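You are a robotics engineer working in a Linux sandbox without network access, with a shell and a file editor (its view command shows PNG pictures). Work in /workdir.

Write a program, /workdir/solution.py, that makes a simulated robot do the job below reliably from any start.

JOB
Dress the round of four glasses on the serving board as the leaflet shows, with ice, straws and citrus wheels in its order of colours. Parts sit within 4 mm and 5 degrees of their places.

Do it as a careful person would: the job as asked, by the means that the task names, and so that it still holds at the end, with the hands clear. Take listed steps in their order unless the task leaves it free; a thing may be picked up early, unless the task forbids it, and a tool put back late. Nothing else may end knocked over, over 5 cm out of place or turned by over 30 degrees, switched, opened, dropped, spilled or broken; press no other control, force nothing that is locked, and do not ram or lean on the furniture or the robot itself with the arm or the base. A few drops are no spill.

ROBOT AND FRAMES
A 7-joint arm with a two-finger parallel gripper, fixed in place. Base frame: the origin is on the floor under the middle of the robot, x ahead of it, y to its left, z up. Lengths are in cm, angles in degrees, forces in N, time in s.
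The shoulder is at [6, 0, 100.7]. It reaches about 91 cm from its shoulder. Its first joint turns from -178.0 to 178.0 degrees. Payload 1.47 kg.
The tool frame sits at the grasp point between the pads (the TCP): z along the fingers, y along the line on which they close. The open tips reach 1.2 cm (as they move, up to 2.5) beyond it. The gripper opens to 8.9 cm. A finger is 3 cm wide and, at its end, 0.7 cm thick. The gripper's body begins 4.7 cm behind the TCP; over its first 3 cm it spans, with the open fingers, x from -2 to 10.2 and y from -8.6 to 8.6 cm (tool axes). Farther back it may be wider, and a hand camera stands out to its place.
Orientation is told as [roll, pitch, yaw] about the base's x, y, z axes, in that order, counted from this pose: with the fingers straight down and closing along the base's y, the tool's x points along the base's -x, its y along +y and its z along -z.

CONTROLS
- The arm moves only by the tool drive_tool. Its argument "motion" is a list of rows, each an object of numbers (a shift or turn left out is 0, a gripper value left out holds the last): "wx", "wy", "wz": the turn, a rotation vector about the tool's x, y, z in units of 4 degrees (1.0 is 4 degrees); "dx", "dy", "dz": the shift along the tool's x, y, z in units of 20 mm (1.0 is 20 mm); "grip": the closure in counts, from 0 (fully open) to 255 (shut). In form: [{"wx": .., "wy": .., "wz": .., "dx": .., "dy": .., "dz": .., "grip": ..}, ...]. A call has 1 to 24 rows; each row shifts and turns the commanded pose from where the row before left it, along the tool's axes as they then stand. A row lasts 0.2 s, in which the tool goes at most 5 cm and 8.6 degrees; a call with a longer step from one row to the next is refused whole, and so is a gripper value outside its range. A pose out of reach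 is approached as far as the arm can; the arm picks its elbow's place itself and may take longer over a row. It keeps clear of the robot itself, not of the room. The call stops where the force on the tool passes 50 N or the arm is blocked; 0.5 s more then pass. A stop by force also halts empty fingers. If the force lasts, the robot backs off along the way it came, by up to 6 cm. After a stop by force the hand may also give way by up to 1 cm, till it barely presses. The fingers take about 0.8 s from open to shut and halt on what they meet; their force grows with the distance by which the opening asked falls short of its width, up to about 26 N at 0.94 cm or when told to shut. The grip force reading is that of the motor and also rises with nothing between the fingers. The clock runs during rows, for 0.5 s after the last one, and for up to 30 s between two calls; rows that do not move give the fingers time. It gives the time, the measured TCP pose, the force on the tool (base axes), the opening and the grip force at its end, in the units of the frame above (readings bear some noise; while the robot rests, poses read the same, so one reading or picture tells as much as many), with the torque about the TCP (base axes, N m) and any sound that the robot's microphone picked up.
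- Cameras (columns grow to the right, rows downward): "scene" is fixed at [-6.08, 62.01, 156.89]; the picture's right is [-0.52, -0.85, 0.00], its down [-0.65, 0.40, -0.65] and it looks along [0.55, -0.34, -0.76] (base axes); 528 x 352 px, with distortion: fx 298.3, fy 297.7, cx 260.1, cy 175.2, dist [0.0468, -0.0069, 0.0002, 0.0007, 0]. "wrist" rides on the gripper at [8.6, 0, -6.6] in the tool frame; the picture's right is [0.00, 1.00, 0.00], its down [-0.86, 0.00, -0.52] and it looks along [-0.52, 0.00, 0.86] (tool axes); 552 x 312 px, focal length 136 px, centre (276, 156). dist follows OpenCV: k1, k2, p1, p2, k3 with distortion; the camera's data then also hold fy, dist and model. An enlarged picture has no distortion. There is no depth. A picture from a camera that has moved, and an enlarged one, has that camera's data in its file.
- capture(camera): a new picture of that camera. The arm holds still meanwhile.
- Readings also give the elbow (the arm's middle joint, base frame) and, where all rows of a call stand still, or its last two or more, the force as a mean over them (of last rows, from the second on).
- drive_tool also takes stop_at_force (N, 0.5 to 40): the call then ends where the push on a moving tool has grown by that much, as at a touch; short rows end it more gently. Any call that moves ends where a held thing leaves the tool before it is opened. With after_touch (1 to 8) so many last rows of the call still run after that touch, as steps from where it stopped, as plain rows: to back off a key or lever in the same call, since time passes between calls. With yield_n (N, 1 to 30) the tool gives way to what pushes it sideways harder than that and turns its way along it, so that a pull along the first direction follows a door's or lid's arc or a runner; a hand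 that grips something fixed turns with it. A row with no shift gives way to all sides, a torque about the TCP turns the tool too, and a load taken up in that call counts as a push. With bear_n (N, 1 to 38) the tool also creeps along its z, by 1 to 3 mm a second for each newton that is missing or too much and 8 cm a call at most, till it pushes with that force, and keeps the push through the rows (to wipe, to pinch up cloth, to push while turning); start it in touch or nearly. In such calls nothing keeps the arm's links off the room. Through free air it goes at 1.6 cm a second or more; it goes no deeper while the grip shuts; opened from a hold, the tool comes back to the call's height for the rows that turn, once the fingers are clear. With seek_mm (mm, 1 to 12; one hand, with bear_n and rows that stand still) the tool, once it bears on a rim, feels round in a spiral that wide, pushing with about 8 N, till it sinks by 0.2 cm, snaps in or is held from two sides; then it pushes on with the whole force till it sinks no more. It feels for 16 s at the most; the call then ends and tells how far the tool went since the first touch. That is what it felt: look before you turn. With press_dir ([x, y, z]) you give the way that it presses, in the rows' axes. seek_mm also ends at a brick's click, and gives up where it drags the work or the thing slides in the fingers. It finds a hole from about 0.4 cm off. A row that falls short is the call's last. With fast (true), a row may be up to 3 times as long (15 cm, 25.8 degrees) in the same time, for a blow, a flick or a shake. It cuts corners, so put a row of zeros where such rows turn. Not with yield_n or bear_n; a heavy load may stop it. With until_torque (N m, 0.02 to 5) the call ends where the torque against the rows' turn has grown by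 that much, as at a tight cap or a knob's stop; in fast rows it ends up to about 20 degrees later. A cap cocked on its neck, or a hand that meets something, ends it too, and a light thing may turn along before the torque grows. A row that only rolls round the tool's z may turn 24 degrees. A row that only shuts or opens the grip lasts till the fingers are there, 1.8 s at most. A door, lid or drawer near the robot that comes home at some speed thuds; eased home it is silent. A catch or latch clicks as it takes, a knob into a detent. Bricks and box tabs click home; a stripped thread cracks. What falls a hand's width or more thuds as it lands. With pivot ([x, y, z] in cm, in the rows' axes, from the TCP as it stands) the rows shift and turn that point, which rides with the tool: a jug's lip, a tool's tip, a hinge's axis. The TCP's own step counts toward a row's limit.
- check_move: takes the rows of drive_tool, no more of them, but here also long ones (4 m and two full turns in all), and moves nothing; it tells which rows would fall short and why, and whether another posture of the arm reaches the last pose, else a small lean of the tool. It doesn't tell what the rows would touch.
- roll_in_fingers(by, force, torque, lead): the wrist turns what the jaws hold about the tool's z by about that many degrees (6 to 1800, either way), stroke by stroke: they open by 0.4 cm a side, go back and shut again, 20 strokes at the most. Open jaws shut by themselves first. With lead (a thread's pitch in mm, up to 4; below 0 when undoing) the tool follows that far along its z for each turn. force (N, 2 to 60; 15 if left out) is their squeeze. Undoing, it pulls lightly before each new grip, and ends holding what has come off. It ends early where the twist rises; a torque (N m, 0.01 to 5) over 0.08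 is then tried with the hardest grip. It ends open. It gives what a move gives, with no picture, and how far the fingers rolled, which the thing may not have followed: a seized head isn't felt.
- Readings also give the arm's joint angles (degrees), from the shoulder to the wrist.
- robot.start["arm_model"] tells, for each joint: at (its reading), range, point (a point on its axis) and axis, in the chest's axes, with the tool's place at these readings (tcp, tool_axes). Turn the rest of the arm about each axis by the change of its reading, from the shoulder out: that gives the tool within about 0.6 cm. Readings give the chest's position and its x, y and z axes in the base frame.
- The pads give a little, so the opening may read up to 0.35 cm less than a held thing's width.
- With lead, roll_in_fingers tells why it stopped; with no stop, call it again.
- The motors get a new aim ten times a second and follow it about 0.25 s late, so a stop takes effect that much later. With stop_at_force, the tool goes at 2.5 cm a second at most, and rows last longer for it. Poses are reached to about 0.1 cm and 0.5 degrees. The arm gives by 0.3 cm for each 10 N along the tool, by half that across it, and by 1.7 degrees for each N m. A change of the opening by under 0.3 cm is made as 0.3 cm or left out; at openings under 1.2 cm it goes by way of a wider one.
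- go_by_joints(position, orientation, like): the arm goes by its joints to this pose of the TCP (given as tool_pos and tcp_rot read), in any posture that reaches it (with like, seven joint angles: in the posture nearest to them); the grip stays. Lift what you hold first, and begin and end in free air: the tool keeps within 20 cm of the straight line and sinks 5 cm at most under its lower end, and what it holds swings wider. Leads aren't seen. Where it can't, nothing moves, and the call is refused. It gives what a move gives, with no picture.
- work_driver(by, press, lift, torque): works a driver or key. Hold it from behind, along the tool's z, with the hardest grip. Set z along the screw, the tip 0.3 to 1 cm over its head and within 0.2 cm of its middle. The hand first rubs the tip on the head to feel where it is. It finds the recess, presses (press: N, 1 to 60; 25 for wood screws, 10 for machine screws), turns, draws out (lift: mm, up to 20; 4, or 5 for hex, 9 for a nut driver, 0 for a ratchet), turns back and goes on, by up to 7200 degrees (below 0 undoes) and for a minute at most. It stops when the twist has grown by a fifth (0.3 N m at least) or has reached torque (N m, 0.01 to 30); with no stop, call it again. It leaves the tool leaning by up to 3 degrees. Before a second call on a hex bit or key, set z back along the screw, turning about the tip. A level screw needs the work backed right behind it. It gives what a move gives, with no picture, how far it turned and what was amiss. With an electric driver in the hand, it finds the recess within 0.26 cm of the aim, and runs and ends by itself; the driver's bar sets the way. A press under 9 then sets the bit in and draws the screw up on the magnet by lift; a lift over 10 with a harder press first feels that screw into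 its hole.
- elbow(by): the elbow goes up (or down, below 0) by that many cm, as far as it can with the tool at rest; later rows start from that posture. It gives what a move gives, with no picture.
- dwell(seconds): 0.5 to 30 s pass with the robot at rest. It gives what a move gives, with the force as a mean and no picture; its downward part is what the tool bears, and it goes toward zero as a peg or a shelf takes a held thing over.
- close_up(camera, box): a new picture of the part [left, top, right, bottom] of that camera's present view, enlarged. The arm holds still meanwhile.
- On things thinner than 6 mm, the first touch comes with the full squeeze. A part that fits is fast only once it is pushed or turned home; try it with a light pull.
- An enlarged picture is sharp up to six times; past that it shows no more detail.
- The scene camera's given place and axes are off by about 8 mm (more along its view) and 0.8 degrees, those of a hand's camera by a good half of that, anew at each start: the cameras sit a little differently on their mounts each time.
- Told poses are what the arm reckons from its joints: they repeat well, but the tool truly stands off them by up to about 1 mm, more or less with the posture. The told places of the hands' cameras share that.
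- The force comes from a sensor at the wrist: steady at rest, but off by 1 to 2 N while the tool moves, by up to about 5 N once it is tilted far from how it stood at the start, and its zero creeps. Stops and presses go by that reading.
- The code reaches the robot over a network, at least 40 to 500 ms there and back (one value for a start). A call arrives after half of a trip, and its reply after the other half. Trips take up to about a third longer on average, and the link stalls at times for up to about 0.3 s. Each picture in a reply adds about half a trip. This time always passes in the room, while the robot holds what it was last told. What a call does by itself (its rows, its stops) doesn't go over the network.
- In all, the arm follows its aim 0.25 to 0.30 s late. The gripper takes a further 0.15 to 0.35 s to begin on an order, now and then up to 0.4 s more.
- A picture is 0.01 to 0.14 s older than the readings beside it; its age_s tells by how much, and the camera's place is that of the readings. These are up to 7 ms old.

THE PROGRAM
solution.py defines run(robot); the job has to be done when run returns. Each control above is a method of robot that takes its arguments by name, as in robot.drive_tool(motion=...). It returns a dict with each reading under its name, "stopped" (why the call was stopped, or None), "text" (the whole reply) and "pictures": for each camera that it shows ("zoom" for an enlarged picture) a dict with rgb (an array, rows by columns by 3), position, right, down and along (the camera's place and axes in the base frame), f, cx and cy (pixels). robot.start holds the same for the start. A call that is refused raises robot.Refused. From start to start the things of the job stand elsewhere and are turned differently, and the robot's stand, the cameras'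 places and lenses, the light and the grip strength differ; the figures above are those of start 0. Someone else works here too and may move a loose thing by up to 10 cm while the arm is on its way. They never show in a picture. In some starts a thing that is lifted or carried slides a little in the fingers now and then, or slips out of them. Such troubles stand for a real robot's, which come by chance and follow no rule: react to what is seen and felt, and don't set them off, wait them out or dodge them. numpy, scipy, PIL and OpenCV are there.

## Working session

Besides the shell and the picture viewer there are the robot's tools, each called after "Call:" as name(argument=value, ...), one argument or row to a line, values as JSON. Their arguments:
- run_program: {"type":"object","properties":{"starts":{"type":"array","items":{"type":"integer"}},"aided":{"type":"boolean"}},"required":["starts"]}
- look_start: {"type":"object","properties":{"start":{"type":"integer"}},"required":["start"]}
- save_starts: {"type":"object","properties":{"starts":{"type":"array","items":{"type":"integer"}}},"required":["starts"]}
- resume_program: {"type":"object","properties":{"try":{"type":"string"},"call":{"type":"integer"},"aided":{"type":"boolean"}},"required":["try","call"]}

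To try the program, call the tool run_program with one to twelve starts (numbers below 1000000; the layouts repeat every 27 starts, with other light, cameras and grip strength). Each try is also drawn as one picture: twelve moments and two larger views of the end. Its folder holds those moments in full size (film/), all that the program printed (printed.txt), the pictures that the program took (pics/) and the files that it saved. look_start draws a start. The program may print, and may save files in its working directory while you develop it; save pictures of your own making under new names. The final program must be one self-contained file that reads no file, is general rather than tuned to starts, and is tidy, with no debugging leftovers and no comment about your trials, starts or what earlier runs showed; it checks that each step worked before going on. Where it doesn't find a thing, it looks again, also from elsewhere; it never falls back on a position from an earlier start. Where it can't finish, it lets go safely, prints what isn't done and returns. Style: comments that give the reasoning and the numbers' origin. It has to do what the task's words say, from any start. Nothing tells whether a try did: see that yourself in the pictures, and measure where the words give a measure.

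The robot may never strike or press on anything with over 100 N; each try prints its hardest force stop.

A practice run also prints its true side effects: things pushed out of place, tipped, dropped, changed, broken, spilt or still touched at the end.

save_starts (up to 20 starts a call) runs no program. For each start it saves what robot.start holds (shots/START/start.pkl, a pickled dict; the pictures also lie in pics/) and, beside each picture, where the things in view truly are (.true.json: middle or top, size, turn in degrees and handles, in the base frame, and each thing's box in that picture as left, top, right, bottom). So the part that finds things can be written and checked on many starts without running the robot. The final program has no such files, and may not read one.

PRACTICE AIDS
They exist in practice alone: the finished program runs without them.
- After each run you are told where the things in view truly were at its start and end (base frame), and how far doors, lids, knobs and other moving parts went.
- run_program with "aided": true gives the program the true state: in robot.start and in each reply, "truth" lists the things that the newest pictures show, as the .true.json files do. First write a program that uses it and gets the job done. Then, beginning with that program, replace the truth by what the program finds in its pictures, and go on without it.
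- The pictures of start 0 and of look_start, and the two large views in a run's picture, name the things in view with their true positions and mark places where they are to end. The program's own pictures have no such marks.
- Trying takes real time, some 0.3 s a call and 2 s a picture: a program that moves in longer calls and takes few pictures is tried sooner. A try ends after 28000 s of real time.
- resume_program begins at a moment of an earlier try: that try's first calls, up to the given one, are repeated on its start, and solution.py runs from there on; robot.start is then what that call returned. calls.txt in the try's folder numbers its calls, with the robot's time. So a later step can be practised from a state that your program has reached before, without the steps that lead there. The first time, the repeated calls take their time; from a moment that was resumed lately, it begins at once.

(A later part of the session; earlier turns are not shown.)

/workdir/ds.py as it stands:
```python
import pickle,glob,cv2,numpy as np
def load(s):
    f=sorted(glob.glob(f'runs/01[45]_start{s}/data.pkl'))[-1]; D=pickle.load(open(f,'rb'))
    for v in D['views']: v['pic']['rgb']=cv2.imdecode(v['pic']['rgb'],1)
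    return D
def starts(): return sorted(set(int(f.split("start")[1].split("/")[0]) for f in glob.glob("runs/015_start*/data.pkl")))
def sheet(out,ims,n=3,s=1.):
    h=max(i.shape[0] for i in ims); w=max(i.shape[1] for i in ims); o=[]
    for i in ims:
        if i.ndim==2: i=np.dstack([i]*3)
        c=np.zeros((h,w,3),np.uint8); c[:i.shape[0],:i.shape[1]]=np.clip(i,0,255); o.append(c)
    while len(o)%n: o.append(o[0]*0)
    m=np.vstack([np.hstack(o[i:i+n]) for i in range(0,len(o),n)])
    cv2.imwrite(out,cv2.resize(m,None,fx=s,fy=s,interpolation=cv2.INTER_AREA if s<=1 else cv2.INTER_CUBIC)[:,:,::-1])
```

```bash
cd /workdir; cat src/j_job.py; cat dev.py build.py ed.py
```

```text
# ---------------------------------------------------------------------------------------------
# The job
# ---------------------------------------------------------------------------------------------
STEPS = ("glass", "ice", "straw", "wheel")
GLASS_DEPTH = GLASS_H - GLASS_FLOOR
SLIT = WHEEL_R + WHEEL_HANG
# What is accepted: the job's 4 mm and 5 degrees, less what the measurement may be out by.
NEAR_ENOUGH, STRAIGHT_ENOUGH = 0.28, 3.5


class Missing(Trouble):
    """A part is not to be seen in the place where it was put."""


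class Job:
    """Dresses the round.  `round[index]` holds, by kind, the parts that are in that place."""

    def __init__(self, robot):
        self.room = Room()
        self.arm = Arm(robot, self.room)
        self.finder, self.hand = Finder(self.arm), Hand(self.arm)
        self.round = [{} for _ in range(4)]
        self.colours = {"glass": [None] * 4, "ice": [None] * 4}

    @property
    def board(self):
        return self.finder.board.pose

    def place(self, kind, index):
        """Where a part belongs.  All but the glass go by the glass's rim, as it was last measured."""
        seat = upright(self.board([recess_x(index), 0, GLASS_H - RECESS_DEPTH]), self.board.yaw)
        if kind == "glass":
            return seat
        at = {"ice": [*ICE_AT, ICE_H - GLASS_DEPTH], "straw": [*STRAW_AT, STRAW_H - GLASS_DEPTH],
              "wheel": [*WHEEL_AT, -WHEEL_HANG]}[kind]
        return upright(at_height(self.round[index]["glass"].pose.p, seat.p[2]), seat.yaw) @ Pose(at)

    def goals(self, kind, index):
        """The ways in which a part may be turned in its place, each with a cost."""
        place, angles = self.place(kind, index), np.arange(0, 360, 180 if kind == "wheel" else 15)
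        costs = np.zeros(len(angles))
        if kind == "ice":
            # The fingers don't fit into the glass beside the block, so it is let go over the rim.
            place = place.lifted_to(self.place("glass", index).p[2] + 2.5)
            costs = (angles % 90 != 0) * 0.8 + np.abs(wrap(angles, 90)) / 100
        if kind == "straw":
            # Fingers that close along the board hold the straw upright where it has no support.
            costs = 0.6 * np.abs(np.cos(np.radians(angles)))
        return [(cost, place.nudged([0, 0, 0, 0, 0, angle])) for cost, angle in zip(costs, angles)]

    def bring(self, kind, index, height):
        """Bring a part to that height over its place, and measure it there.  Returns its yaw."""
        if not self.arm.held:
            self.hand.pick(self.finder.locate(kind, self.colours[kind][index]), self.goals(kind, index))
        yaw = self.hand.carry(self.goals(kind, index), height).yaw
        self.hand.regard()
        return yaw

    def enter(self, thing, index):
        thing.served, self.round[index][thing.kind] = True, thing

    def let_go(self, index):
        self.enter(self.arm.held, index)
        self.hand.release()

    def take_back(self, kind, index):
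        """Lift a part out of its place, to put it there anew."""
        lift = {"glass": RECESS_DEPTH, "straw": GLASS_DEPTH, "wheel": SLIT}[kind] + 1.5
        self.hand.pick(self.round[index][kind], self.goals(kind, index), lift)
        self.round[index].pop(kind).served = False

    def find_rim(self, index, views=None):
        """Measure where a glass's rim is.

        Without views, this is done from where the hand hovers, so that the camera's error cancels.
        """
        glass = self.round[index]["glass"]
        views = views or [self.arm.picture(glass.pose.p, 4)]
        spread = [0.5, 0.5, 0.2 if len(views) > 1 else 0.02, 0.02, 0.02, 0]
        pose, support = refit(views, glass, spread, 0.6 * views[0].pixels_per_cm(glass.pose.p))
        if support < 0.35:
            self.finder.follow_board()
            raise Trouble("the glass is not where it was")
        glass.pose = upright(pose.p)

    # ----- glasses -----
    def put_glass(self, index):
        arm, hand, hover = self.arm, self.hand, RECESS_DEPTH + SLIDE + 2
        yaw = self.bring("glass", index, hover)
        if not self.finder.board_stands(arm.picture(self.board([recess_x(index), 0, 0]), 11)):
            self.finder.follow_board()
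            yaw = self.bring("glass", index, hover)
        seat = upright(self.place("glass", index).p, yaw)
        # The recess leaves about 2 mm all round.  A foot that lands on its edge tries again nearby.
        for offset in 0 * UP, *circle(0.2, 4)[0], *circle(0.35, 8)[0]:
            if hand.lower(seat.shifted(offset), RECESS_DEPTH + 0.8, 0.6, 4) < RECESS_DEPTH / 2:
                return self.let_go(index)
            arm.slide(arm.pose.shifted(UP * 0.7))
        raise Trouble("the glass would not go into its recess")

    def glass_is_right(self, index):
        glass, place = self.round[index]["glass"], self.place("glass", index)
        views = self.arm.look_twice(place.p, 5, place.p[2] + 18, 6, 2)
        pose, support = refit(views, glass, [1, 1, 1, 8, 8, 0], 20)
        if support < 0.45:
            raise Missing("the glass is not in its recess")
        # A foot on the recess's edge tilts the glass by 10 degrees, which takes the rim 2 cm aside.
        seated = np.linalg.norm(pose.p - place.p) < 0.55
        glass.pose = upright(pose.p) if seated else pose
        return seated

    # ----- ice -----
    def put_ice(self, index):
        hand, hover = self.hand, ICE_H + 1
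        yaw = self.bring("ice", index, hover)
        self.find_rim(index)
        rim = self.place("glass", index).p[2]
        goal = upright(at_height(self.place("ice", index).p, rim), yaw)
        # The lowest corner of the pads stops 3 mm short of the rim.
        lowest = hand.tool_for(goal)(pad_points(self.arm.width))[:, 2].min()
        goal = goal.shifted(UP * (rim + 0.3 - lowest))
        if hand.lower(goal, rim + hover - goal.p[2], 0.0) > 0.4:
            self.arm.slide(hand.tool_for(goal.lifted_to(rim + hover)))
            raise Trouble("the ice block met the rim")
        self.let_go(index)
        self.round[index]["ice"].pose = goal.lifted_to(self.place("ice", index).p[2])

    def ice_is_right(self, index):
        ice, rim = self.round[index]["ice"], self.place("glass", index).p
        views = self.arm.look_twice(rim - 1.5 * UP, 4, rim[2] + 17, 4)
        self.find_rim(index, views)
        place = self.place("ice", index)
        pose, support = spot_ice_in(views, at_height(rim, place.p[2]))
        if mean_support(support) < 0.4:
            # Clear ice in clear glass is faint, so the fingers will have to feel for it.
            ice.pose = place
            return False
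        ice.pose = pose
        # The straw needs the gap behind the block, so the block has to be nearer than the rest.
        return apart(pose.p, place.p) < 0.17 and abs(wrap(place.yaw - pose.yaw, 90)) < 2.2

    def nudge_ice(self, index):
        """Set the shut fingertips on the block, and slide and turn it by friction."""
        arm, ice, place = self.arm, self.round[index]["ice"], self.place("ice", index)
        top, twist = at_height(ice.pose.p, place.p[2]), wrap(place.yaw - ice.pose.yaw, 90)
        mending = upright(place.p, twist) @ Pose(-top)
        # Halfway between the block's middle and its place, the fingers keep clear of the wall.
        tcp = (top + place.p) / 2 + UP * fingertip(0)
        tools = [Pose(tcp, tool_axes(arm.outward(top) + side - twist / 2, 0)) for side in range(-90, 91, 15)]
        costs = arm.judge(tools, 0, [ice]) + 0.05 * np.linspace(-1, 1, len(tools)) ** 2
        tool = tools[int(np.argmin(costs))]
        arm.grip(0)
        arm.travel(tool.shifted(UP * 6))
        if arm.slide(tool.shifted(UP * 0.6), touch=3.5, step=0.5):
            raise Trouble("the fingers met something over the ice block")
        if not arm.slide(tool.shifted(-UP * 0.6), touch=2, step=0.1):
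            raise Missing("the fingers felt no ice block in the glass")
        # The arm gives 0.3 cm for 10 N, so 0.15 cm more adds about 5 N.
        arm.slide(arm.pose.shifted(-UP * 0.15))
        arm.slide(mending @ arm.pose, step=0.05, turning=1.5)
        arm.slide(arm.pose.shifted(UP * 6), step=1.0)
        ice.pose = upright(place.p, ice.pose.yaw + twist)

    # ----- straws -----
    def put_straw(self, index):
        """Stand the straw on the glass's floor.  It stays up only if it leans by less than 2 degrees."""
        arm, hand, back = self.arm, self.hand, self.board.R[:, 1]
        yaw = self.bring("straw", index, GLASS_DEPTH + SLIDE + 1)
        self.find_rim(index)
        goal = upright(self.place("straw", index).p, yaw)
        # The gap behind the ice leaves 2.7 mm either way.  So the foot passes the rim well inside it,
        # and then the top of the ice close to the wall.
        for outwards, height in (-0.5, GLASS_DEPTH + 1), (-0.5, ICE_H + 2), (0.12, ICE_H + 1), (0.12, ICE_H - 1):
            if hand.meets(goal.shifted(outwards * back + height * UP)):
                arm.slide(hand.tool_for(goal).shifted(UP * (GLASS_DEPTH + SLIDE + 1)))
                raise Trouble("the straw met the rim or the ice")
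        rest = hand.lower(goal, ICE_H - 3, 1.0)
        if rest > 0.25 or -0.9 < rest < -0.35:
            # One picture can't tell where along the lines of sight the straw's ends are; the touch can.
            camera, ends = arm.pose(arm.lens.p), hand.held_pose()([[0, 0, 0], [0, 0, -STRAW_H]])
            top, foot = ends + (ends - camera) * rest / (camera[2] - ends[:, 2:])
            held = Pose(top, swing(ends[0] - ends[1], top - foot) @ hand.held_pose().R)
            arm.grasp = arm.pose.inverse() @ held
            arm.slide(arm.pose.shifted(UP * 1.0))
            hand.lower(goal, 1.0, 1.0)
        arm.slide(arm.pose.shifted(UP * 0.15))
        self.let_go(index)

    def look_at_garnish(self, index):
        rim = self.place("glass", index).p
        views = self.arm.look_twice(rim + 2 * UP, 7, rim[2] + 23, 6, 6)
        self.find_rim(index, views)
        return views

    def straw_is_right(self, index, views=None):
        views = views or self.look_at_garnish(index)
        straw, rim = self.round[index]["straw"], self.round[index]["glass"].pose.p
        place = self.place("straw", index)
        # A straw that has fallen over leans on the inside of the rim.
        guesses = [place]
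        for top in spot_tinted(views, around(rim, 7), straw.colour, place.p[2] - np.array([0.8, 1.6]), 0.25):
            rest = rim + unit((top - rim) * [1, 1, 0]) * (RIM_R - 0.1 - STRAW_R)
            guesses.append(Pose(top + 1.4 * unit(top - rest), swing(UP, top - rest)))
        pose, support = best_fit(fit_straw(views, guess, straw.colour, [0.7, 0.7, 0.3, 3, 3], 12)
                                 for guess in guesses)
        if mean_support(support) < 0.45:
            raise Missing("the straw can't be made out in the glass")
        straw.pose = pose
        # One that leans by more than it can stand rests on the wall or the ice, and may yet slide off.
        return pose.tilt < 2.3 and apart(straw.middle, place.p) < NEAR_ENOUGH

    # ----- wheels -----
    def put_wheel(self, index):
        """Let the wheel go just short of its seat; a push on the rim would rock the straw over."""
        arm, hand = self.arm, self.hand
        yaw = self.bring("wheel", index, 9)
        self.find_rim(index)
        goal = upright(self.place("wheel", index).p + 0.2 * UP, yaw)
        # The slit is 4 mm wide, and 9 mm at its mouth.
        for offset in 0, 0.25, -0.25, 0.5, -0.5:
            if hand.lower(goal.shifted(offset * self.board.R[:, 0]), SLIT + 1, 0.0) < 1.0:
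                return self.let_go(index)
            arm.slide(arm.pose.lifted_to(hand.tool_for(goal).p[2] + SLIT + 1))
        raise Trouble("the wheel's slit would not go over the rim")

    def wheel_is_right(self, index, views=None):
        views = views or self.look_at_garnish(index)
        wheel, place = self.round[index]["wheel"], self.place("wheel", index)
        pose, support = best_fit(
            fit_wheel(views, place.nudged([0, 0, 0, 0, 0, angle]), wheel.colour, [0.4, 0.6, 0.4, 3, 10], 12)
            for angle in (0, -12, 12))
        if mean_support(support) < 0.4:
            raise Missing("the wheel can't be made out on the rim")
        wheel.pose = pose
        return (np.linalg.norm(pose.p - place.p) < NEAR_ENOUGH
                and angle_between(pose.R[:, 1], place.R[:, 1]) < STRAIGHT_ENOUGH)

    # ----- the whole -----
    def serve(self, kind, index):
        """Put a part in its place, see that it sits right, and mend it if not.  Tells if that worked."""
        put, is_right = {"glass": (self.put_glass, self.glass_is_right),
                         "ice": (self.put_ice, self.ice_is_right),
                         "straw": (self.put_straw, self.straw_is_right),
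                         "wheel": (self.put_wheel, self.wheel_is_right)}[kind]
        missed = 0
        for attempt in range(10):
            self.arm.attempt = attempt
            try:
                if kind not in self.round[index]:
                    put(index)
                if is_right(index):
                    return True
                self.nudge_ice(index) if kind == "ice" else self.take_back(kind, index)
            except Trouble as trouble:
                print(f"Glass {index + 1}: {trouble}.")
                missed += isinstance(trouble, Missing)
                if missed == 2:
                    # It has been looked for twice, so it counts as loose again.
                    self.round[index].pop(kind).served, missed = False, 0
                self.recover(trouble, index)
                if isinstance(trouble, Hopeless):
                    break
        self.hand.put_back()
        return False

    def recover(self, trouble, index):
        """Get the hand clear after a trouble.  A part that has slipped is expected under the hand."""
        arm, lost = self.arm, isinstance(trouble, Slipped) and self.hand.lose()
        if lost and apart(lost.middle, self.place(lost.kind, index).p) < 2:
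            lost.pose = upright(self.place(lost.kind, index).p, lost.pose.yaw)
            self.enter(lost, index)
        try:
            if not arm.held and arm.width < OPEN - 1:
                arm.grip(arm.width + 0.8)
            arm.slide(arm.pose.shifted(UP * 6), touch=10)
            if lost and not lost.served:
                self.finder.search_round(lost)
        except Trouble as further:
            print(f"While backing off: {further}.")

    def wanted(self):
        """All the parts of the round, in the order of the leaflet's steps."""
        return [(kind, index) for kind in STEPS for index in range(4)
                if kind != "wheel" or self.colours[kind][index]]

    def review(self):
        """Look the garnish over once more, for hanging a wheel may rock a straw.  Returns what is off."""
        off = []
        for index, parts in enumerate(self.round):
            checks = [(kind, check) for kind, check in (("straw", self.straw_is_right),
                                                        ("wheel", self.wheel_is_right)) if kind in parts]
            try:
                views = checks and self.look_at_garnish(index)
                off += [(kind, index) for kind, check in checks if not check(index, views)]
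            except Trouble:
                off += [(kind, index) for kind, _ in checks]
        return off

    def run(self):
        self.finder.find_board()
        self.colours["straw"], self.colours["wheel"] = self.finder.read(self.finder.survey())
        undone = set()
        for kind, index in self.wanted():
            if ("glass", index) in undone or not self.serve(kind, index):
                undone.add((kind, index))
        for attempt in range(4):
            off = [part for part in self.review() if part not in undone]
            if not off:
                break
            undone.update(part for part in off if attempt == 3 or not self.serve(*part))
        for kind, index in self.wanted():
            if (kind, index) in undone:
                print(f"Not done: the {kind} of place {index + 1}.")
        if not undone:
            print("The round is dressed.")
        self.arm.look(self.board.p + 10 * UP, 12, self.board.p + 45 * UP)


def run(robot):
    try:
        Job(robot).run()
    except Trouble as trouble:
        print(f"The round is not dressed: {trouble}.")


# ======================= DEV WRAPPER (never part of the final program) =======================
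import pickle as _pk, time as _tm, traceback as _tb
_run=run
class _Dev:
    truth=[]; job=None; log=[]; n=0; clock=0; pics=0; cases=[]; views=[]
_D=_Dev
class _Robot:
    def __init__(s,r): s._r=r; s.start=r.start; s.Refused=r.Refused; _D.truth=list(r.start.get('truth',[]))
    def __getattr__(s,name):
        def f(**k):
            if _last: _flush()
            try: r=getattr(s._r,name)(**k)
            except s.Refused as e: _p('REFUSED',name,e,_f(k.get('like',0),0)); raise
            if name=='go_by_joints' and np.abs(np.subtract(r['joint angles'],k['like'])).max()>6: _p('LIKE',_f(k['like'],0),'got',_f(r['joint angles'],0))
            _D.n+=1; _D.clock=r.get('clock',_D.clock)
            if r.get('pictures'): _D.pics+=1
            if 'truth' in r and r.get('pictures'): _D.truth=r['truth']
            _D.log.append(dict(n=_D.n,name=name,args=k,**{a:b for a,b in r.items() if a not in('pictures','truth')}))
            if r.get('stopped') and 'as much as' not in r['stopped']: _p('STOP',r['stopped'])
            return r
        return f
_out=open('log.txt','w')
_last=[]
def _p(*a):
    if _last: _flush()
    print('[%d p%d %.0fs]'%(_D.n,_D.pics,_D.clock),*a,file=_out,flush=True)
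def _flush():
    L=_last[:]; del _last[:]; best={}
    for e in L:
        k=(e[1],e[2],tuple(e[3]))
        if k not in best: best[k]=e
        elif e[0]>best[k][0]+.01: best[k]=e[:5]+(best[k][5],)+e[6:]
    for _,kind,ctx,ids,sup,p0,p1 in best.values():
        _p('   fit',kind,ctx,ids,'sup',_f(sup),'mv',_f(p0.inverse()(p1.p)),'rot',_f(turn_of(p0.R.T@p1.R),1),_err(kind,p1))
_f=lambda v,n=2:' '.join('%.*f'%(n,x) for x in np.atleast_1d(v))
_NM={'glass':'glass','ice':'ice b','straw':'cocktail straw','wheel':'wheel','board':'board'}
def _pol(a,p): return np.array([a.outward(p.p),apart(p.p,a.shoulder),p.p[2],a.twist(p),np.degrees(np.arcsin(p.R[2,0]))])
def _true(kind,mid):
    c=[t for t in _D.truth if _NM[kind] in t['name']]
    return min(c,key=lambda t:np.linalg.norm(t['centre']-mid)) if c else None
def _err(kind,pose,R=None):
    mid=Thing(kind,pose).middle; t=_true(kind,mid)
    if t is None: return ''
    e=mid-t['centre']
    if R is None: R=upright(0*UP,_pol(_D.job.arm,_D.job.arm.pose)[[0,3]].sum()).R
    return 'err %s tilt %.1f/%d'%(_f(e@R),pose.tilt,t['tilt'])+(' yaw %.1f'%wrap(pose.yaw-t['yaw'],90) if kind in('ice','wheel','board') else '')
_vi=View.__init__
def _vinit(s,picture,mount=np.zeros(6)):
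    _vi(s,picture,mount); s.id=len(_D.views)
    pic={k:v for k,v in picture.items() if k!='rgb'}; pic['png']=cv2.imencode('.png',picture['rgb'])[1]
    a=_D.job.arm if _D.job else None
    _D.views.append(dict(pic=pic,mount=np.array(mount),truth=_D.truth,n=_D.n,tool=a and (a.pose.p,a.pose.R),width=a and a.width))
View.__init__=_vinit
_ctx=[]
def _wrapfit(name,kind):
    g=globals(); f=g[name]
    def w(views,pose,*a,**k):
        r=f(views,pose,*a,**k)
        if _ctx and _ctx[-1] not in('take_stock','survey'):
            _D.cases.append(dict(ctx=_ctx[-1],kind=kind,views=[v.id for v in views],pose=(pose.p,pose.R),a=a,k=k,out=(r[0].p,r[0].R),sup=r[-1]))
            _last.append((np.nanmean(np.r_[r[-1],0]),kind,_ctx[-1],[v.id for v in views][-2:],r[-1][-2:],pose,r[0]))
            if 0: _p('   fit',kind,_ctx[-1],'v',[v.id for v in views][-2:],'sup',_f(r[-1][-2:]),'moved',_f(pose.inverse()(r[0].p)),'rot',_f(turn_of(pose.R.T@r[0].R),1),_err(kind,r[0]))
        return r
    g[name]=w
for _n,_k in(('fit_glass','glass'),('fit_ice','ice'),('fit_straw','straw'),('fit_wheel','wheel'),('fit_board','board')): _wrapfit(_n,_k)
def _hook(cls,name,after=None,before=None):
    if not hasattr(cls,name): return
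    f=getattr(cls,name)
    def w(s,*a,**k):
        _ctx.append(name)
        if before: before(s,*a,**k)
        try: r=f(s,*a,**k)
        except Trouble as e:
            if not hasattr(e,'seen'): e.seen=1; _p('TROUBLE in',name,e)
            raise
        finally: _ctx.pop()
        if after: after(s,r,*a,**k)
        return r
    setattr(cls,name,w)
def _stock(s,r,views,area,parts):
    for k in parts: _p('  leads',k,_f([l.score for l in s.room.loose(*k)]),'|',_f([l.score for l in s.leads[k]][:3]))
_hook(Finder,'take_stock',_stock)
_hook(Finder,'find_board',lambda s,r:_p('board',_f(s.board.pose.p),s.board.pose.yaw,'mount',_f(s.arm.mount)))
for _n in('survey','measure'): _hook(Finder,_n)
_hook(Finder,'read',lambda s,r,*a:_p('leaflet',r))
_hook(Hand,'choose',lambda s,r,t,g:_p(' choose',t,'polar',_f(_pol(s.arm,r[1]),0),'cost',_f(s.arm.judge([r[1]],GRIPS[t.kind].opening,[t]))))
_hook(Hand,'pick',lambda s,r,*a:_p(' picked w',s.arm.width,'F',s.arm.squeeze))
_hook(Hand,'meets',lambda s,r,*a:_p('  meets',r,_f(s.arm.force,1),'sq',s.arm.squeeze))
_hook(Hand,'carry',lambda s,r,*a:_p(' carried polar',_f(_pol(s.arm,s.arm.pose),0)))
_hook(Hand,'regard')
_hook(Hand,'lower',lambda s,r,*a,**k:_p(' lower rest %.2f'%r,'F',_f(s.arm.force,1),'T',_f(s.arm.torque)))
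def _right(k):
    def f(s,r,i,*a):
        t=s.round[i][k]; pl=s.place(k,i); _p(' RIGHT' if r else ' WRONG',k,i,_f(pl.inverse()(t.pose.p)),'yaw %.1f tilt %.1f'%(wrap(t.pose.yaw-pl.yaw,90),t.pose.tilt))
    return f
for _n in STEPS: _hook(Job,_n+'_is_right',_right(_n))
for _n in('find_rim','nudge_ice','take_back','review'): _hook(Job,_n)
for _n in('board_stands','follow_board','search_round','locate'): _hook(Finder,_n,before=(lambda s,*a,_n=_n:_p(' !',_n)) if _n[0] in 'fs' else None)
_hook(Job,'serve',before=lambda s,k,i:_p('==',k,i))
_ji=Job.__init__
def _jinit(s,robot): _ji(s,robot); _D.job=s
Job.__init__=_jinit
def run(robot):
    t0=_tm.time()
    try: _run(_Robot(robot))
    except Exception: print(_tb.format_exc()[-700:]); _p(_tb.format_exc())
    _pk.dump(dict(log=_D.log,cases=_D.cases,views=_D.views,start={k:v for k,v in robot.start.items() if k!='pictures'}),open('data.pkl','wb'))
    print('calls',_D.n,'pics',_D.pics,'clock %.0f real %.0f'%(_D.clock,_tm.time()-t0))
import glob,sys
src=''.join(open(f).read() for f in sorted(glob.glob('src/*.py')))
open('sol.py','w').write(src)
if 'dev' in sys.argv: open('solution.py','w').write(src+open('dev.py').read())
if 'final' in sys.argv: open('solution.py','w').write(src)
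def sub(f,a,b,n=1):
    f=f if '.' in f else __import__('glob').glob(f'src/{f}_*.py')[0]
    s=open(f).read(); assert s.count(a)>=1,(f,a); assert n==0 or s.count(a)==1,(f,a,s.count(a)); open(f,'w').write(s.replace(a,b))
def cut(f,a,b,new):
    f=f if '.' in f else __import__('glob').glob(f'src/{f}_*.py')[0]
    s=open(f).read(); i=s.index(a); j=s.index(b,i) if b else len(s); open(f,'w').write(s[:i]+new+s[j:])
```

```bash
cd /workdir; grep XX runs/028*/log.txt | cut -c1-220; cat x3.py; cat pv.py off.py
```

```text
runs/028_start0/log.txt:[127 p43 226s] XX glass None from 51 40 100 to 46.5 38.3 80.5 dist 5 tilt 46 yaw -39.0 [39, 40, 41, 42, 43, 44]
runs/028_start0/log.txt:[154 p52 270s] XX glass None from 48 54 100 to 38.1 58.2 77.3 dist 10 tilt 90 yaw -109.0 [48, 49, 50, 51, 52, 53]
runs/028_start0/log.txt:[182 p61 316s] XX ice None from 32 32 99 to 33.5 35.2 78.3 dist 3 tilt 98 yaw 45.0 [57, 58, 59, 60, 61, 62]
runs/028_start0/log.txt:[210 p70 361s] XX ice None from 48 29 99 to 53.4 27.7 77.6 dist 6 tilt 90 yaw -167.0 [66, 67, 68, 69, 70, 71]
runs/028_start0/log.txt:[239 p79 408s] XX straw green from 58 28 104 to 58.2 28.0 83.5 dist 0 tilt 0 yaw 155.0 [75, 76, 77, 78, 79, 80]
runs/028_start0/log.txt:[270 p88 457s] XX straw yellow from 62 18 104 to 67.1 27.7 74.3 dist 11 tilt 90 yaw 151.0 [84, 85, 86, 87, 88, 89]
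runs/028_start0/log.txt:[301 p97 508s] XX straw orange from 62 10 104 to 62.2 20.0 76.2 dist 10 tilt 79 yaw 167.0 [93, 94, 95, 96, 97, 98]
runs/028_start0/log.txt:[332 p106 559s] XX straw blue from 53 32 104 to 49.3 31.6 76.5 dist 4 tilt 90 yaw 126.0 [102, 103, 104, 105, 106, 107]
runs/028_start0/log.txt:[362 p115 608s] XX wheel green from 45 36 96 to 54.5 33.1 75.5 dist 9 tilt 95 yaw 33.0 [111, 112, 113, 114, 115, 116]
runs/028_start0/log.txt:[390 p124 655s] XX wheel orange from 49 28 96 to 50.2 20.0 75.7 dist 8 tilt 103 yaw -109.0 [120, 121, 122, 123, 124, 125]
runs/028_start0/log.txt:[418 p133 701s] XX wheel yellow from 47 33 96 to 46.5 32.5 78.5 dist 0 tilt 28 yaw 54.0 [129, 130, 131, 132, 133, 134]
runs/028_start10/log.txt:[123 p43 188s] XX glass None from 53 36 100 to 50.9 43.9 77.7 dist 8 tilt 99 yaw -146.0 [39, 40, 41, 42, 43, 44]
runs/028_start10/log.txt:[158 p56 231s] XX glass None from 60 37 101 to 50.7 45.3 76.8 dist 13 tilt 90 yaw 37.0 [52, 53, 54, 55, 56, 57]
runs/028_start10/log.txt:[186 p65 274s] XX ice None from 48 22 100 to 45.7 27.0 75.4 dist 5 tilt 90 yaw -160.0 [61, 62, 63, 64, 65, 66]
runs/028_start10/log.txt:[214 p74 313s] XX ice None from 28 39 100 to 40.5 46.2 76.0 dist 14 tilt 90 yaw -26.0 [70, 71, 72, 73, 74, 75]
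runs/028_start10/log.txt:[243 p83 354s] XX straw green from 61 29 104 to 60.6 28.8 85.7 dist 0 tilt 0 yaw 172.0 [79, 80, 81, 82, 83, 84]
runs/028_start10/log.txt:[272 p92 395s] XX straw yellow from 66 17 103 to 66.0 17.0 85.7 dist 0 tilt 1 yaw 160.0 [88, 89, 90, 91, 92, 93]
runs/028_start10/log.txt:[304 p101 440s] XX straw orange from 47 41 103 to 47.1 40.5 85.9 dist 0 tilt 0 yaw -169.0 [97, 98, 99, 100, 101, 102]
runs/028_start10/log.txt:[337 p110 487s] XX straw blue from 53 35 105 to 46.6 23.7 80.0 dist 13 tilt 124 yaw 151.0 [106, 107, 108, 109, 110, 111]
runs/028_start10/log.txt:[365 p119 525s] XX wheel green from 57 29 95 to 58.3 25.9 76.3 dist 3 tilt 75 yaw -8.0 [115, 116, 117, 118, 119, 120]
runs/028_start10/log.txt:[387 p125 557s] XX wheel on floor
runs/028_start10/log.txt:[416 p134 595s] XX wheel yellow from 55 29 95 to 56.0 32.6 78.6 dist 4 tilt 107 yaw -102.0 [130, 131, 132, 133, 134, 135]
runs/028_start15/log.txt:[123 p43 175s] XX glass None from 34 55 100 to 24.8 54.9 77.3 dist 9 tilt 90 yaw -91.0 [39, 40, 41, 42, 43, 44]
runs/028_start15/log.txt:[151 p52 213s] XX glass None from 47 53 100 to 47.5 53.0 80.7 dist 1 tilt 0 yaw 56.0 [48, 49, 50, 51, 52, 53]
runs/028_start15/log.txt:[179 p61 252s] XX ice None from 35 39 100 to 34.5 38.3 81.3 dist 1 tilt 5 yaw -13.0 [57, 58, 59, 60, 61, 62]
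runs/028_start15/log.txt:[207 p70 287s] XX ice None from 45 28 100 to 45.8 17.0 75.4 dist 11 tilt 90 yaw 116.0 [66, 67, 68, 69, 70, 71]
runs/028_start15/log.txt:[237 p79 328s] XX straw green from 59 35 103 to 60.5 27.1 78.1 dist 8 tilt 74 yaw 102.0 [75, 76, 77, 78, 79, 80]
runs/028_start15/log.txt:[266 p88 366s] XX straw yellow from 63 18 103 to 66.7 21.0 75.1 dist 5 tilt 90 yaw 141.0 [84, 85, 86, 87, 88, 89]
runs/028_start15/log.txt:[294 p97 402s] XX straw orange from 52 36 103 to 59.6 27.9 78.0 dist 11 tilt 75 yaw 77.0 [93, 94, 95, 96, 97, 98]
runs/028_start15/log.txt:[323 p106 440s] XX straw blue from 59 36 103 to 58.7 36.4 84.7 dist 0 tilt 1 yaw 154.0 [102, 103, 104, 105, 106, 107]
runs/028_start15/log.txt:[351 p115 478s] XX wheel green from 61 31 96 to 62.5 30.0 74.8 dist 2 tilt 86 yaw 116.0 [111, 112, 113, 114, 115, 116]
runs/028_start15/log.txt:[379 p124 518s] XX wheel orange from 50 32 96 to 44.3 34.8 74.3 dist 7 tilt 90 yaw 13.0 [120, 121, 122, 123, 124, 125]
runs/028_start15/log.txt:[409 p133 559s] XX wheel yellow from 53 32 95 to 51.2 21.5 74.3 dist 11 tilt 90 yaw -130.0 [129, 130, 131, 132, 133, 134]
runs/028_start18/log.txt:[128 p43 200s] XX glass None from 57 12 102 to 58.2 1.4 76.7 dist 11 tilt 90 yaw 0.0 [39, 40, 41, 42, 43, 44]
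runs/028_start18/log.txt:[156 p52 245s] XX glass None from 56 -17 101 to 65.7 -17.3 76.8 dist 10 tilt 90 yaw -90.0 [48, 49, 50, 51, 52, 53]
runs/028_start18/log.txt:[178 p58 279s] XX ice on floor
runs/028_start18/log.txt:[206 p67 322s] XX ice None from 49 -9 99 to 57.5 0.3 75.4 dist 13 tilt 90 yaw 160.0 [63, 64, 65, 66, 67, 68]
runs/028_start18/log.txt:[235 p76 365s] XX straw green from 52 0 105 to 39.4 0.3 80.6 dist 12 tilt 128 yaw 28.0 [72, 73, 74, 75, 76, 77]
runs/028_start18/log.txt:[265 p85 413s] XX straw yellow from 53 -33 105 to 53.4 -33.4 83.5 dist 0 tilt 1 yaw 113.0 [81, 82, 83, 84, 85, 86]
runs/028_start18/log.txt:[296 p94 459s] XX straw orange from 53 -3 104 to 55.9 6.9 74.8 dist 11 tilt 87 yaw -2.0 [90, 91, 92, 93, 94, 95]
runs/028_start18/log.txt:[327 p103 506s] XX straw blue from 53 -10 104 to 53.1 -10.5 85.7 dist 0 tilt 0 yaw 136.0 [99, 100, 101, 102, 103, 104]
runs/028_start18/log.txt:[336 p106 516s] XX trouble wheel the arm fell short of its goal
runs/028_start18/log.txt:[369 p115 567s] XX wheel orange from 50 -14 97 to 52.4 -17.1 76.5 dist 4 tilt 90 yaw -20.0 [111, 112, 113, 114, 115, 116]
runs/028_start18/log.txt:[397 p124 607s] XX wheel yellow from 52 -19 97 to 53.8 -24.0 76.5 dist 5 tilt 90 yaw 32.0 [120, 121, 122, 123, 124, 125]
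runs/028_start19/log.txt:[121 p43 196s] XX glass None from 43 50 101 to 44.6 60.7 76.8 dist 11 tilt 90 yaw -11.0 [39, 40, 41, 42, 43, 44]
runs/028_start19/log.txt:[149 p52 242s] XX glass None from 59 31 104 to 61.6 23.4 80.1 dist 8 tilt 74 yaw -73.0 [48, 49, 50, 51, 52, 53]
runs/028_start19/log.txt:[177 p61 285s] XX ice None from 33 48 99 to 28.2 53.3 76.0 dist 7 tilt 90 yaw -24.0 [57, 58, 59, 60, 61, 62]
runs/028_start19/log.txt:[208 p70 329s] XX ice None from 39 53 97 to 36.0 58.4 76.0 dist 7 tilt 90 yaw -37.0 [66, 67, 68, 69, 70, 71]
runs/028_start19/log.txt:[237 p79 374s] XX straw green from 52 38 103 to 49.5 39.0 85.4 dist 3 tilt 18 yaw 167.0 [75, 76, 77, 78, 79, 80]
runs/028_start19/log.txt:[268 p88 421s] XX straw yellow from 47 41 103 to 46.7 41.1 85.8 dist 0 tilt 9 yaw -179.0 [84, 85, 86, 87, 88, 89]
runs/028_start19/log.txt:[303 p97 474s] XX straw orange from 54 30 103 to 54.4 30.3 85.7 dist 0 tilt 0 yaw 178.0 [93, 94, 95, 96, 97, 98]
runs/028_start19/log.txt:[333 p106 518s] XX straw blue from 60 31 104 to 51.9 25.5 77.1 dist 10 tilt 84 yaw 132.0 [102, 103, 104, 105, 106, 107]
runs/028_start19/log.txt:[363 p116 561s] XX wheel on floor
runs/028_start19/log.txt:[391 p125 604s] XX wheel orange from 53 28 97 to 49.9 35.2 76.5 dist 8 tilt 90 yaw -173.0 [121, 122, 123, 124, 125, 126]
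runs/028_start19/log.txt:[427 p138 653s] XX wheel yellow from 56 24 96 to 106.6 40.0 74.3 dist 53 tilt 90 yaw 45.0 [134, 135, 136, 137, 138, 139]
runs/028_start2/log.txt:[134 p43 202s] XX glass None from 51 -10 101 to 47.9 -18.1 78.9 dist 9 tilt 90 yaw 165.0 [39, 40, 41, 42, 43, 44]
runs/028_start2/log.txt:[162 p52 241s] XX glass None from 66 20 102 to 66.3 9.8 76.8 dist 10 tilt 90 yaw -5.0 [48, 49, 50, 51, 52, 53]
runs/028_start2/log.txt:[190 p61 282s] XX ice None from 41 6 96 to 43.3 -3.4 75.4 dist 9 tilt 90 yaw 172.0 [57, 58, 59, 60, 61, 62]
runs/028_start2/log.txt:[210 p68 306s] XX trouble ice the ice slipped out of the fingers
runs/028_start2/log.txt:[251 p79 365s] XX straw green from 54 -27 104 to 50.1 -35.2 77.6 dist 9 tilt 110 yaw 42.0 [75, 76, 77, 78, 79, 80]
runs/028_start2/log.txt:[280 p88 406s] XX straw yellow from 51 -21 103 to 51.6 -20.7 84.7 dist 0 tilt 0 yaw 120.0 [84, 85, 86, 87, 88, 89]
runs/028_start2/log.txt:[311 p97 451s] XX straw orange from 50 -19 103 to 59.9 -22.3 75.7 dist 10 tilt 82 yaw 69.0 [93, 94, 95, 96, 97, 98]
runs/028_start2/log.txt:[343 p106 497s] XX straw blue from 56 -14 104 to 56.6 -14.6 83.5 dist 0 tilt 1 yaw 105.0 [102, 103, 104, 105, 106, 107]
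runs/028_start2/log.txt:[354 p109 511s] XX trouble wheel the fingers met something on their way to the green wheel
runs/028_start2/log.txt:[387 p118 562s] XX wheel orange from 49 -13 97 to 42.5 -12.4 74.3 dist 6 tilt 90 yaw -67.0 [114, 115, 116, 117, 118, 119]
runs/028_start2/log.txt:[416 p127 605s] XX wheel yellow from 49 -9 95 to 53.8 -10.6 76.5 dist 5 tilt 90 yaw 107.0 [123, 124, 125, 126, 127, 128]

# ---- drop experiment: pictures of fallen parts
def _xrun(robot):
    job=Job(robot); f,arm,hand,room=job.finder,job.arm,job.hand,job.room
    f.find_board(); job.colours['straw'],job.colours['wheel']=f.read(f.survey())
    rng=np.random.default_rng(int(abs(job.board.p[0]*100)))
    for i in range(2): job.serve('glass',i)
    todo=[('glass',None,2),('glass',None,3),('ice',None,0),('ice',None,1)]+[('straw',c,k%2) for k,c in enumerate(STRAW_INKS)]+[('wheel',c,k%2) for k,c in enumerate(('green','orange','yellow'))]
    for kind,colour,index in todo:
        try:
            thing=f.locate(kind,colour); goals=job.goals(kind,index); hand.pick(thing,goals)
            costs=hand.put_costs(kind,goals,arm.grasp.inverse()); goal=goals[int(np.argmin(costs))][1]
            first,across,angles=arm.route(hand.tool_for(goal).shifted(UP*{'glass':5.5,'ice':9.8,'straw':15.8,'wheel':9}[kind]))
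            arm.slide(first,step=4.0); arm.travel(across[int(rng.uniform(.15,.9)*len(across))])
            where=hand.held_pose()(thing.centre); arm.held=None; arm.grip(GRIPS[kind].width+2); arm.call('dwell',seconds=3)
            c=at_height(where,room.table+2); out=arm.outward(c)
            A=[arm.look(c,20,at_height(c+12*heading(out+a),room.table+42)) for a in (-60,60,180)]
            T=[t for t in _D.truth if _NM[kind] in t['name'] and (kind!='wheel' or {'green':'lime','orange':'orange','yellow':'lemon'}[colour] in t['name'])]
            T=[t for t in T if all(np.linalg.norm(np.subtract(t['centre'],o.middle))>1.2 for o in room.things if o.kind==kind) and all(np.linalg.norm(np.subtract(t['centre'],o))>1 for o in _D.fallen)]
            if not T: _p('XX',kind,colour,'from',_f(where,0),'not seen',[v.id for v in A]); continue
            t=min(T,key=lambda t:apart(t['centre'],c)); c=np.array(t['centre']); _D.fallen.append(c); out=arm.outward(c)
            if c[2]<70: _p('XX',kind,'on floor'); continue
            B=[arm.look(c,{'straw':11,'glass':9,'ice':6,'wheel':4}[kind],at_height(c+10*heading(out+a),room.table+30)) for a in (180,60,-60)]
            _p('XX',kind,colour,'from',_f(where,0),'to',_f(c,1),'dist %.0f'%apart(c,where),'tilt',t['tilt'],'yaw',t['yaw'],[v.id for v in A+B])
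        except Trouble as t:
            _p('XX trouble',kind,t); job.recover(t,index)
_D.fallen=[]
_run=_xrun
from sol import *
from ds import sheet
import pickle,glob
def loadrun(name):
    D=pickle.load(open(glob.glob(f'runs/{name}/data.pkl')[0],'rb')); return D
def getview(D,i):
    d=D['views'][i]
    if 'V' not in d:
        p=dict(d['pic']); p['rgb']=cv2.imdecode(p['png'],1); v=View(p,d['mount']); d['V']=v
        if d['tool'] is not None and 'dist' not in p:
            v.fingers=finger_mask(v,Pose(*d['tool']),d['width'])
    return d['V']
def dots(v,uv,k=1,col=(0,255,0),im=None):
    if im is None: im=np.ascontiguousarray(cv2.resize(v.rgb,None,fx=k,fy=k,interpolation=cv2.INTER_CUBIC))
    for p in uv: cv2.circle(im,tuple(np.round(((np.clip(p,-999,2000)+.5)*k-.5)*16).astype(int)),14,col,-1,cv2.LINE_AA,4)
    return im
def model(v,kind,pose):
    if kind=='glass': return v.project(pose(circle(RIM_R,40)[0]))
    if kind=='ice': uv,n,u=block_outline(v,block_edges(.5),pose,True); u=u|block_outline(v,block_edges(.5),pose,False)[2]; return uv[u]
    if kind=='straw': uv,n,u,_=cylinder_outline(v,pose.p,pose.axis,STRAW_R,STRAW_H,np.linspace(0,19,20)); return uv[u]
    if kind=='wheel': a=pose.R[:,1]; uv,n,u,_=cylinder_outline(v,pose.p+a*WHEEL_T/2,a,WHEEL_R,WHEEL_T,np.linspace(.2,.5,4)); return uv[u]
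    if kind=='board': return v.project(pose(board_edges()[0]))
def show(D,i,k=1):
    v=getview(D,i); im=dots(v,[],k)
    if v.fingers is not None:
        for c in cv2.findContours(np.uint8(v.fingers),cv2.RETR_LIST,cv2.CHAIN_APPROX_SIMPLE)[0]: cv2.polylines(im,[np.int32(c*k)],True,(0,160,255),1)
    last={}
    for c in D['cases']:
        if i in c['views'] and (c['kind'] not in last or np.nanmean(c['sup'])>np.nanmean(last[c['kind']]['sup'])): last[c['kind']]=c
    for c in last.values():
        dots(v,model(v,c['kind'],Pose(*c['pose'])),k,(255,0,0),im); dots(v,model(v,c['kind'],Pose(*c['out'])),k,(0,255,0),im)
    cv2.putText(im,str(i),(3,14),0,.5,(255,255,0),1); return im
if __name__=='__main__':
    import sys
    ims=[]
    for a in sys.argv[1:]:
        if 'start' in a: D=loadrun(a)
        else: ims.append(show(D,int(a)))
    sheet('v/a.png',ims,3 if len(ims)>4 else 2,1 if len(ims)>4 else 1.4)
from pv import *
class Fake:
    class Refused(Exception): pass
def offjob(D,n=None):
    r=Fake(); r.start=dict(D['start']); p=dict(D['views'][0]['pic']); p['rgb']=cv2.imdecode(p['png'],1); r.start['pictures']={'wrist':p}
    return Job(r)
```

```bash
cd /workdir; python build.py dev; echo built
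```

```text
built
```

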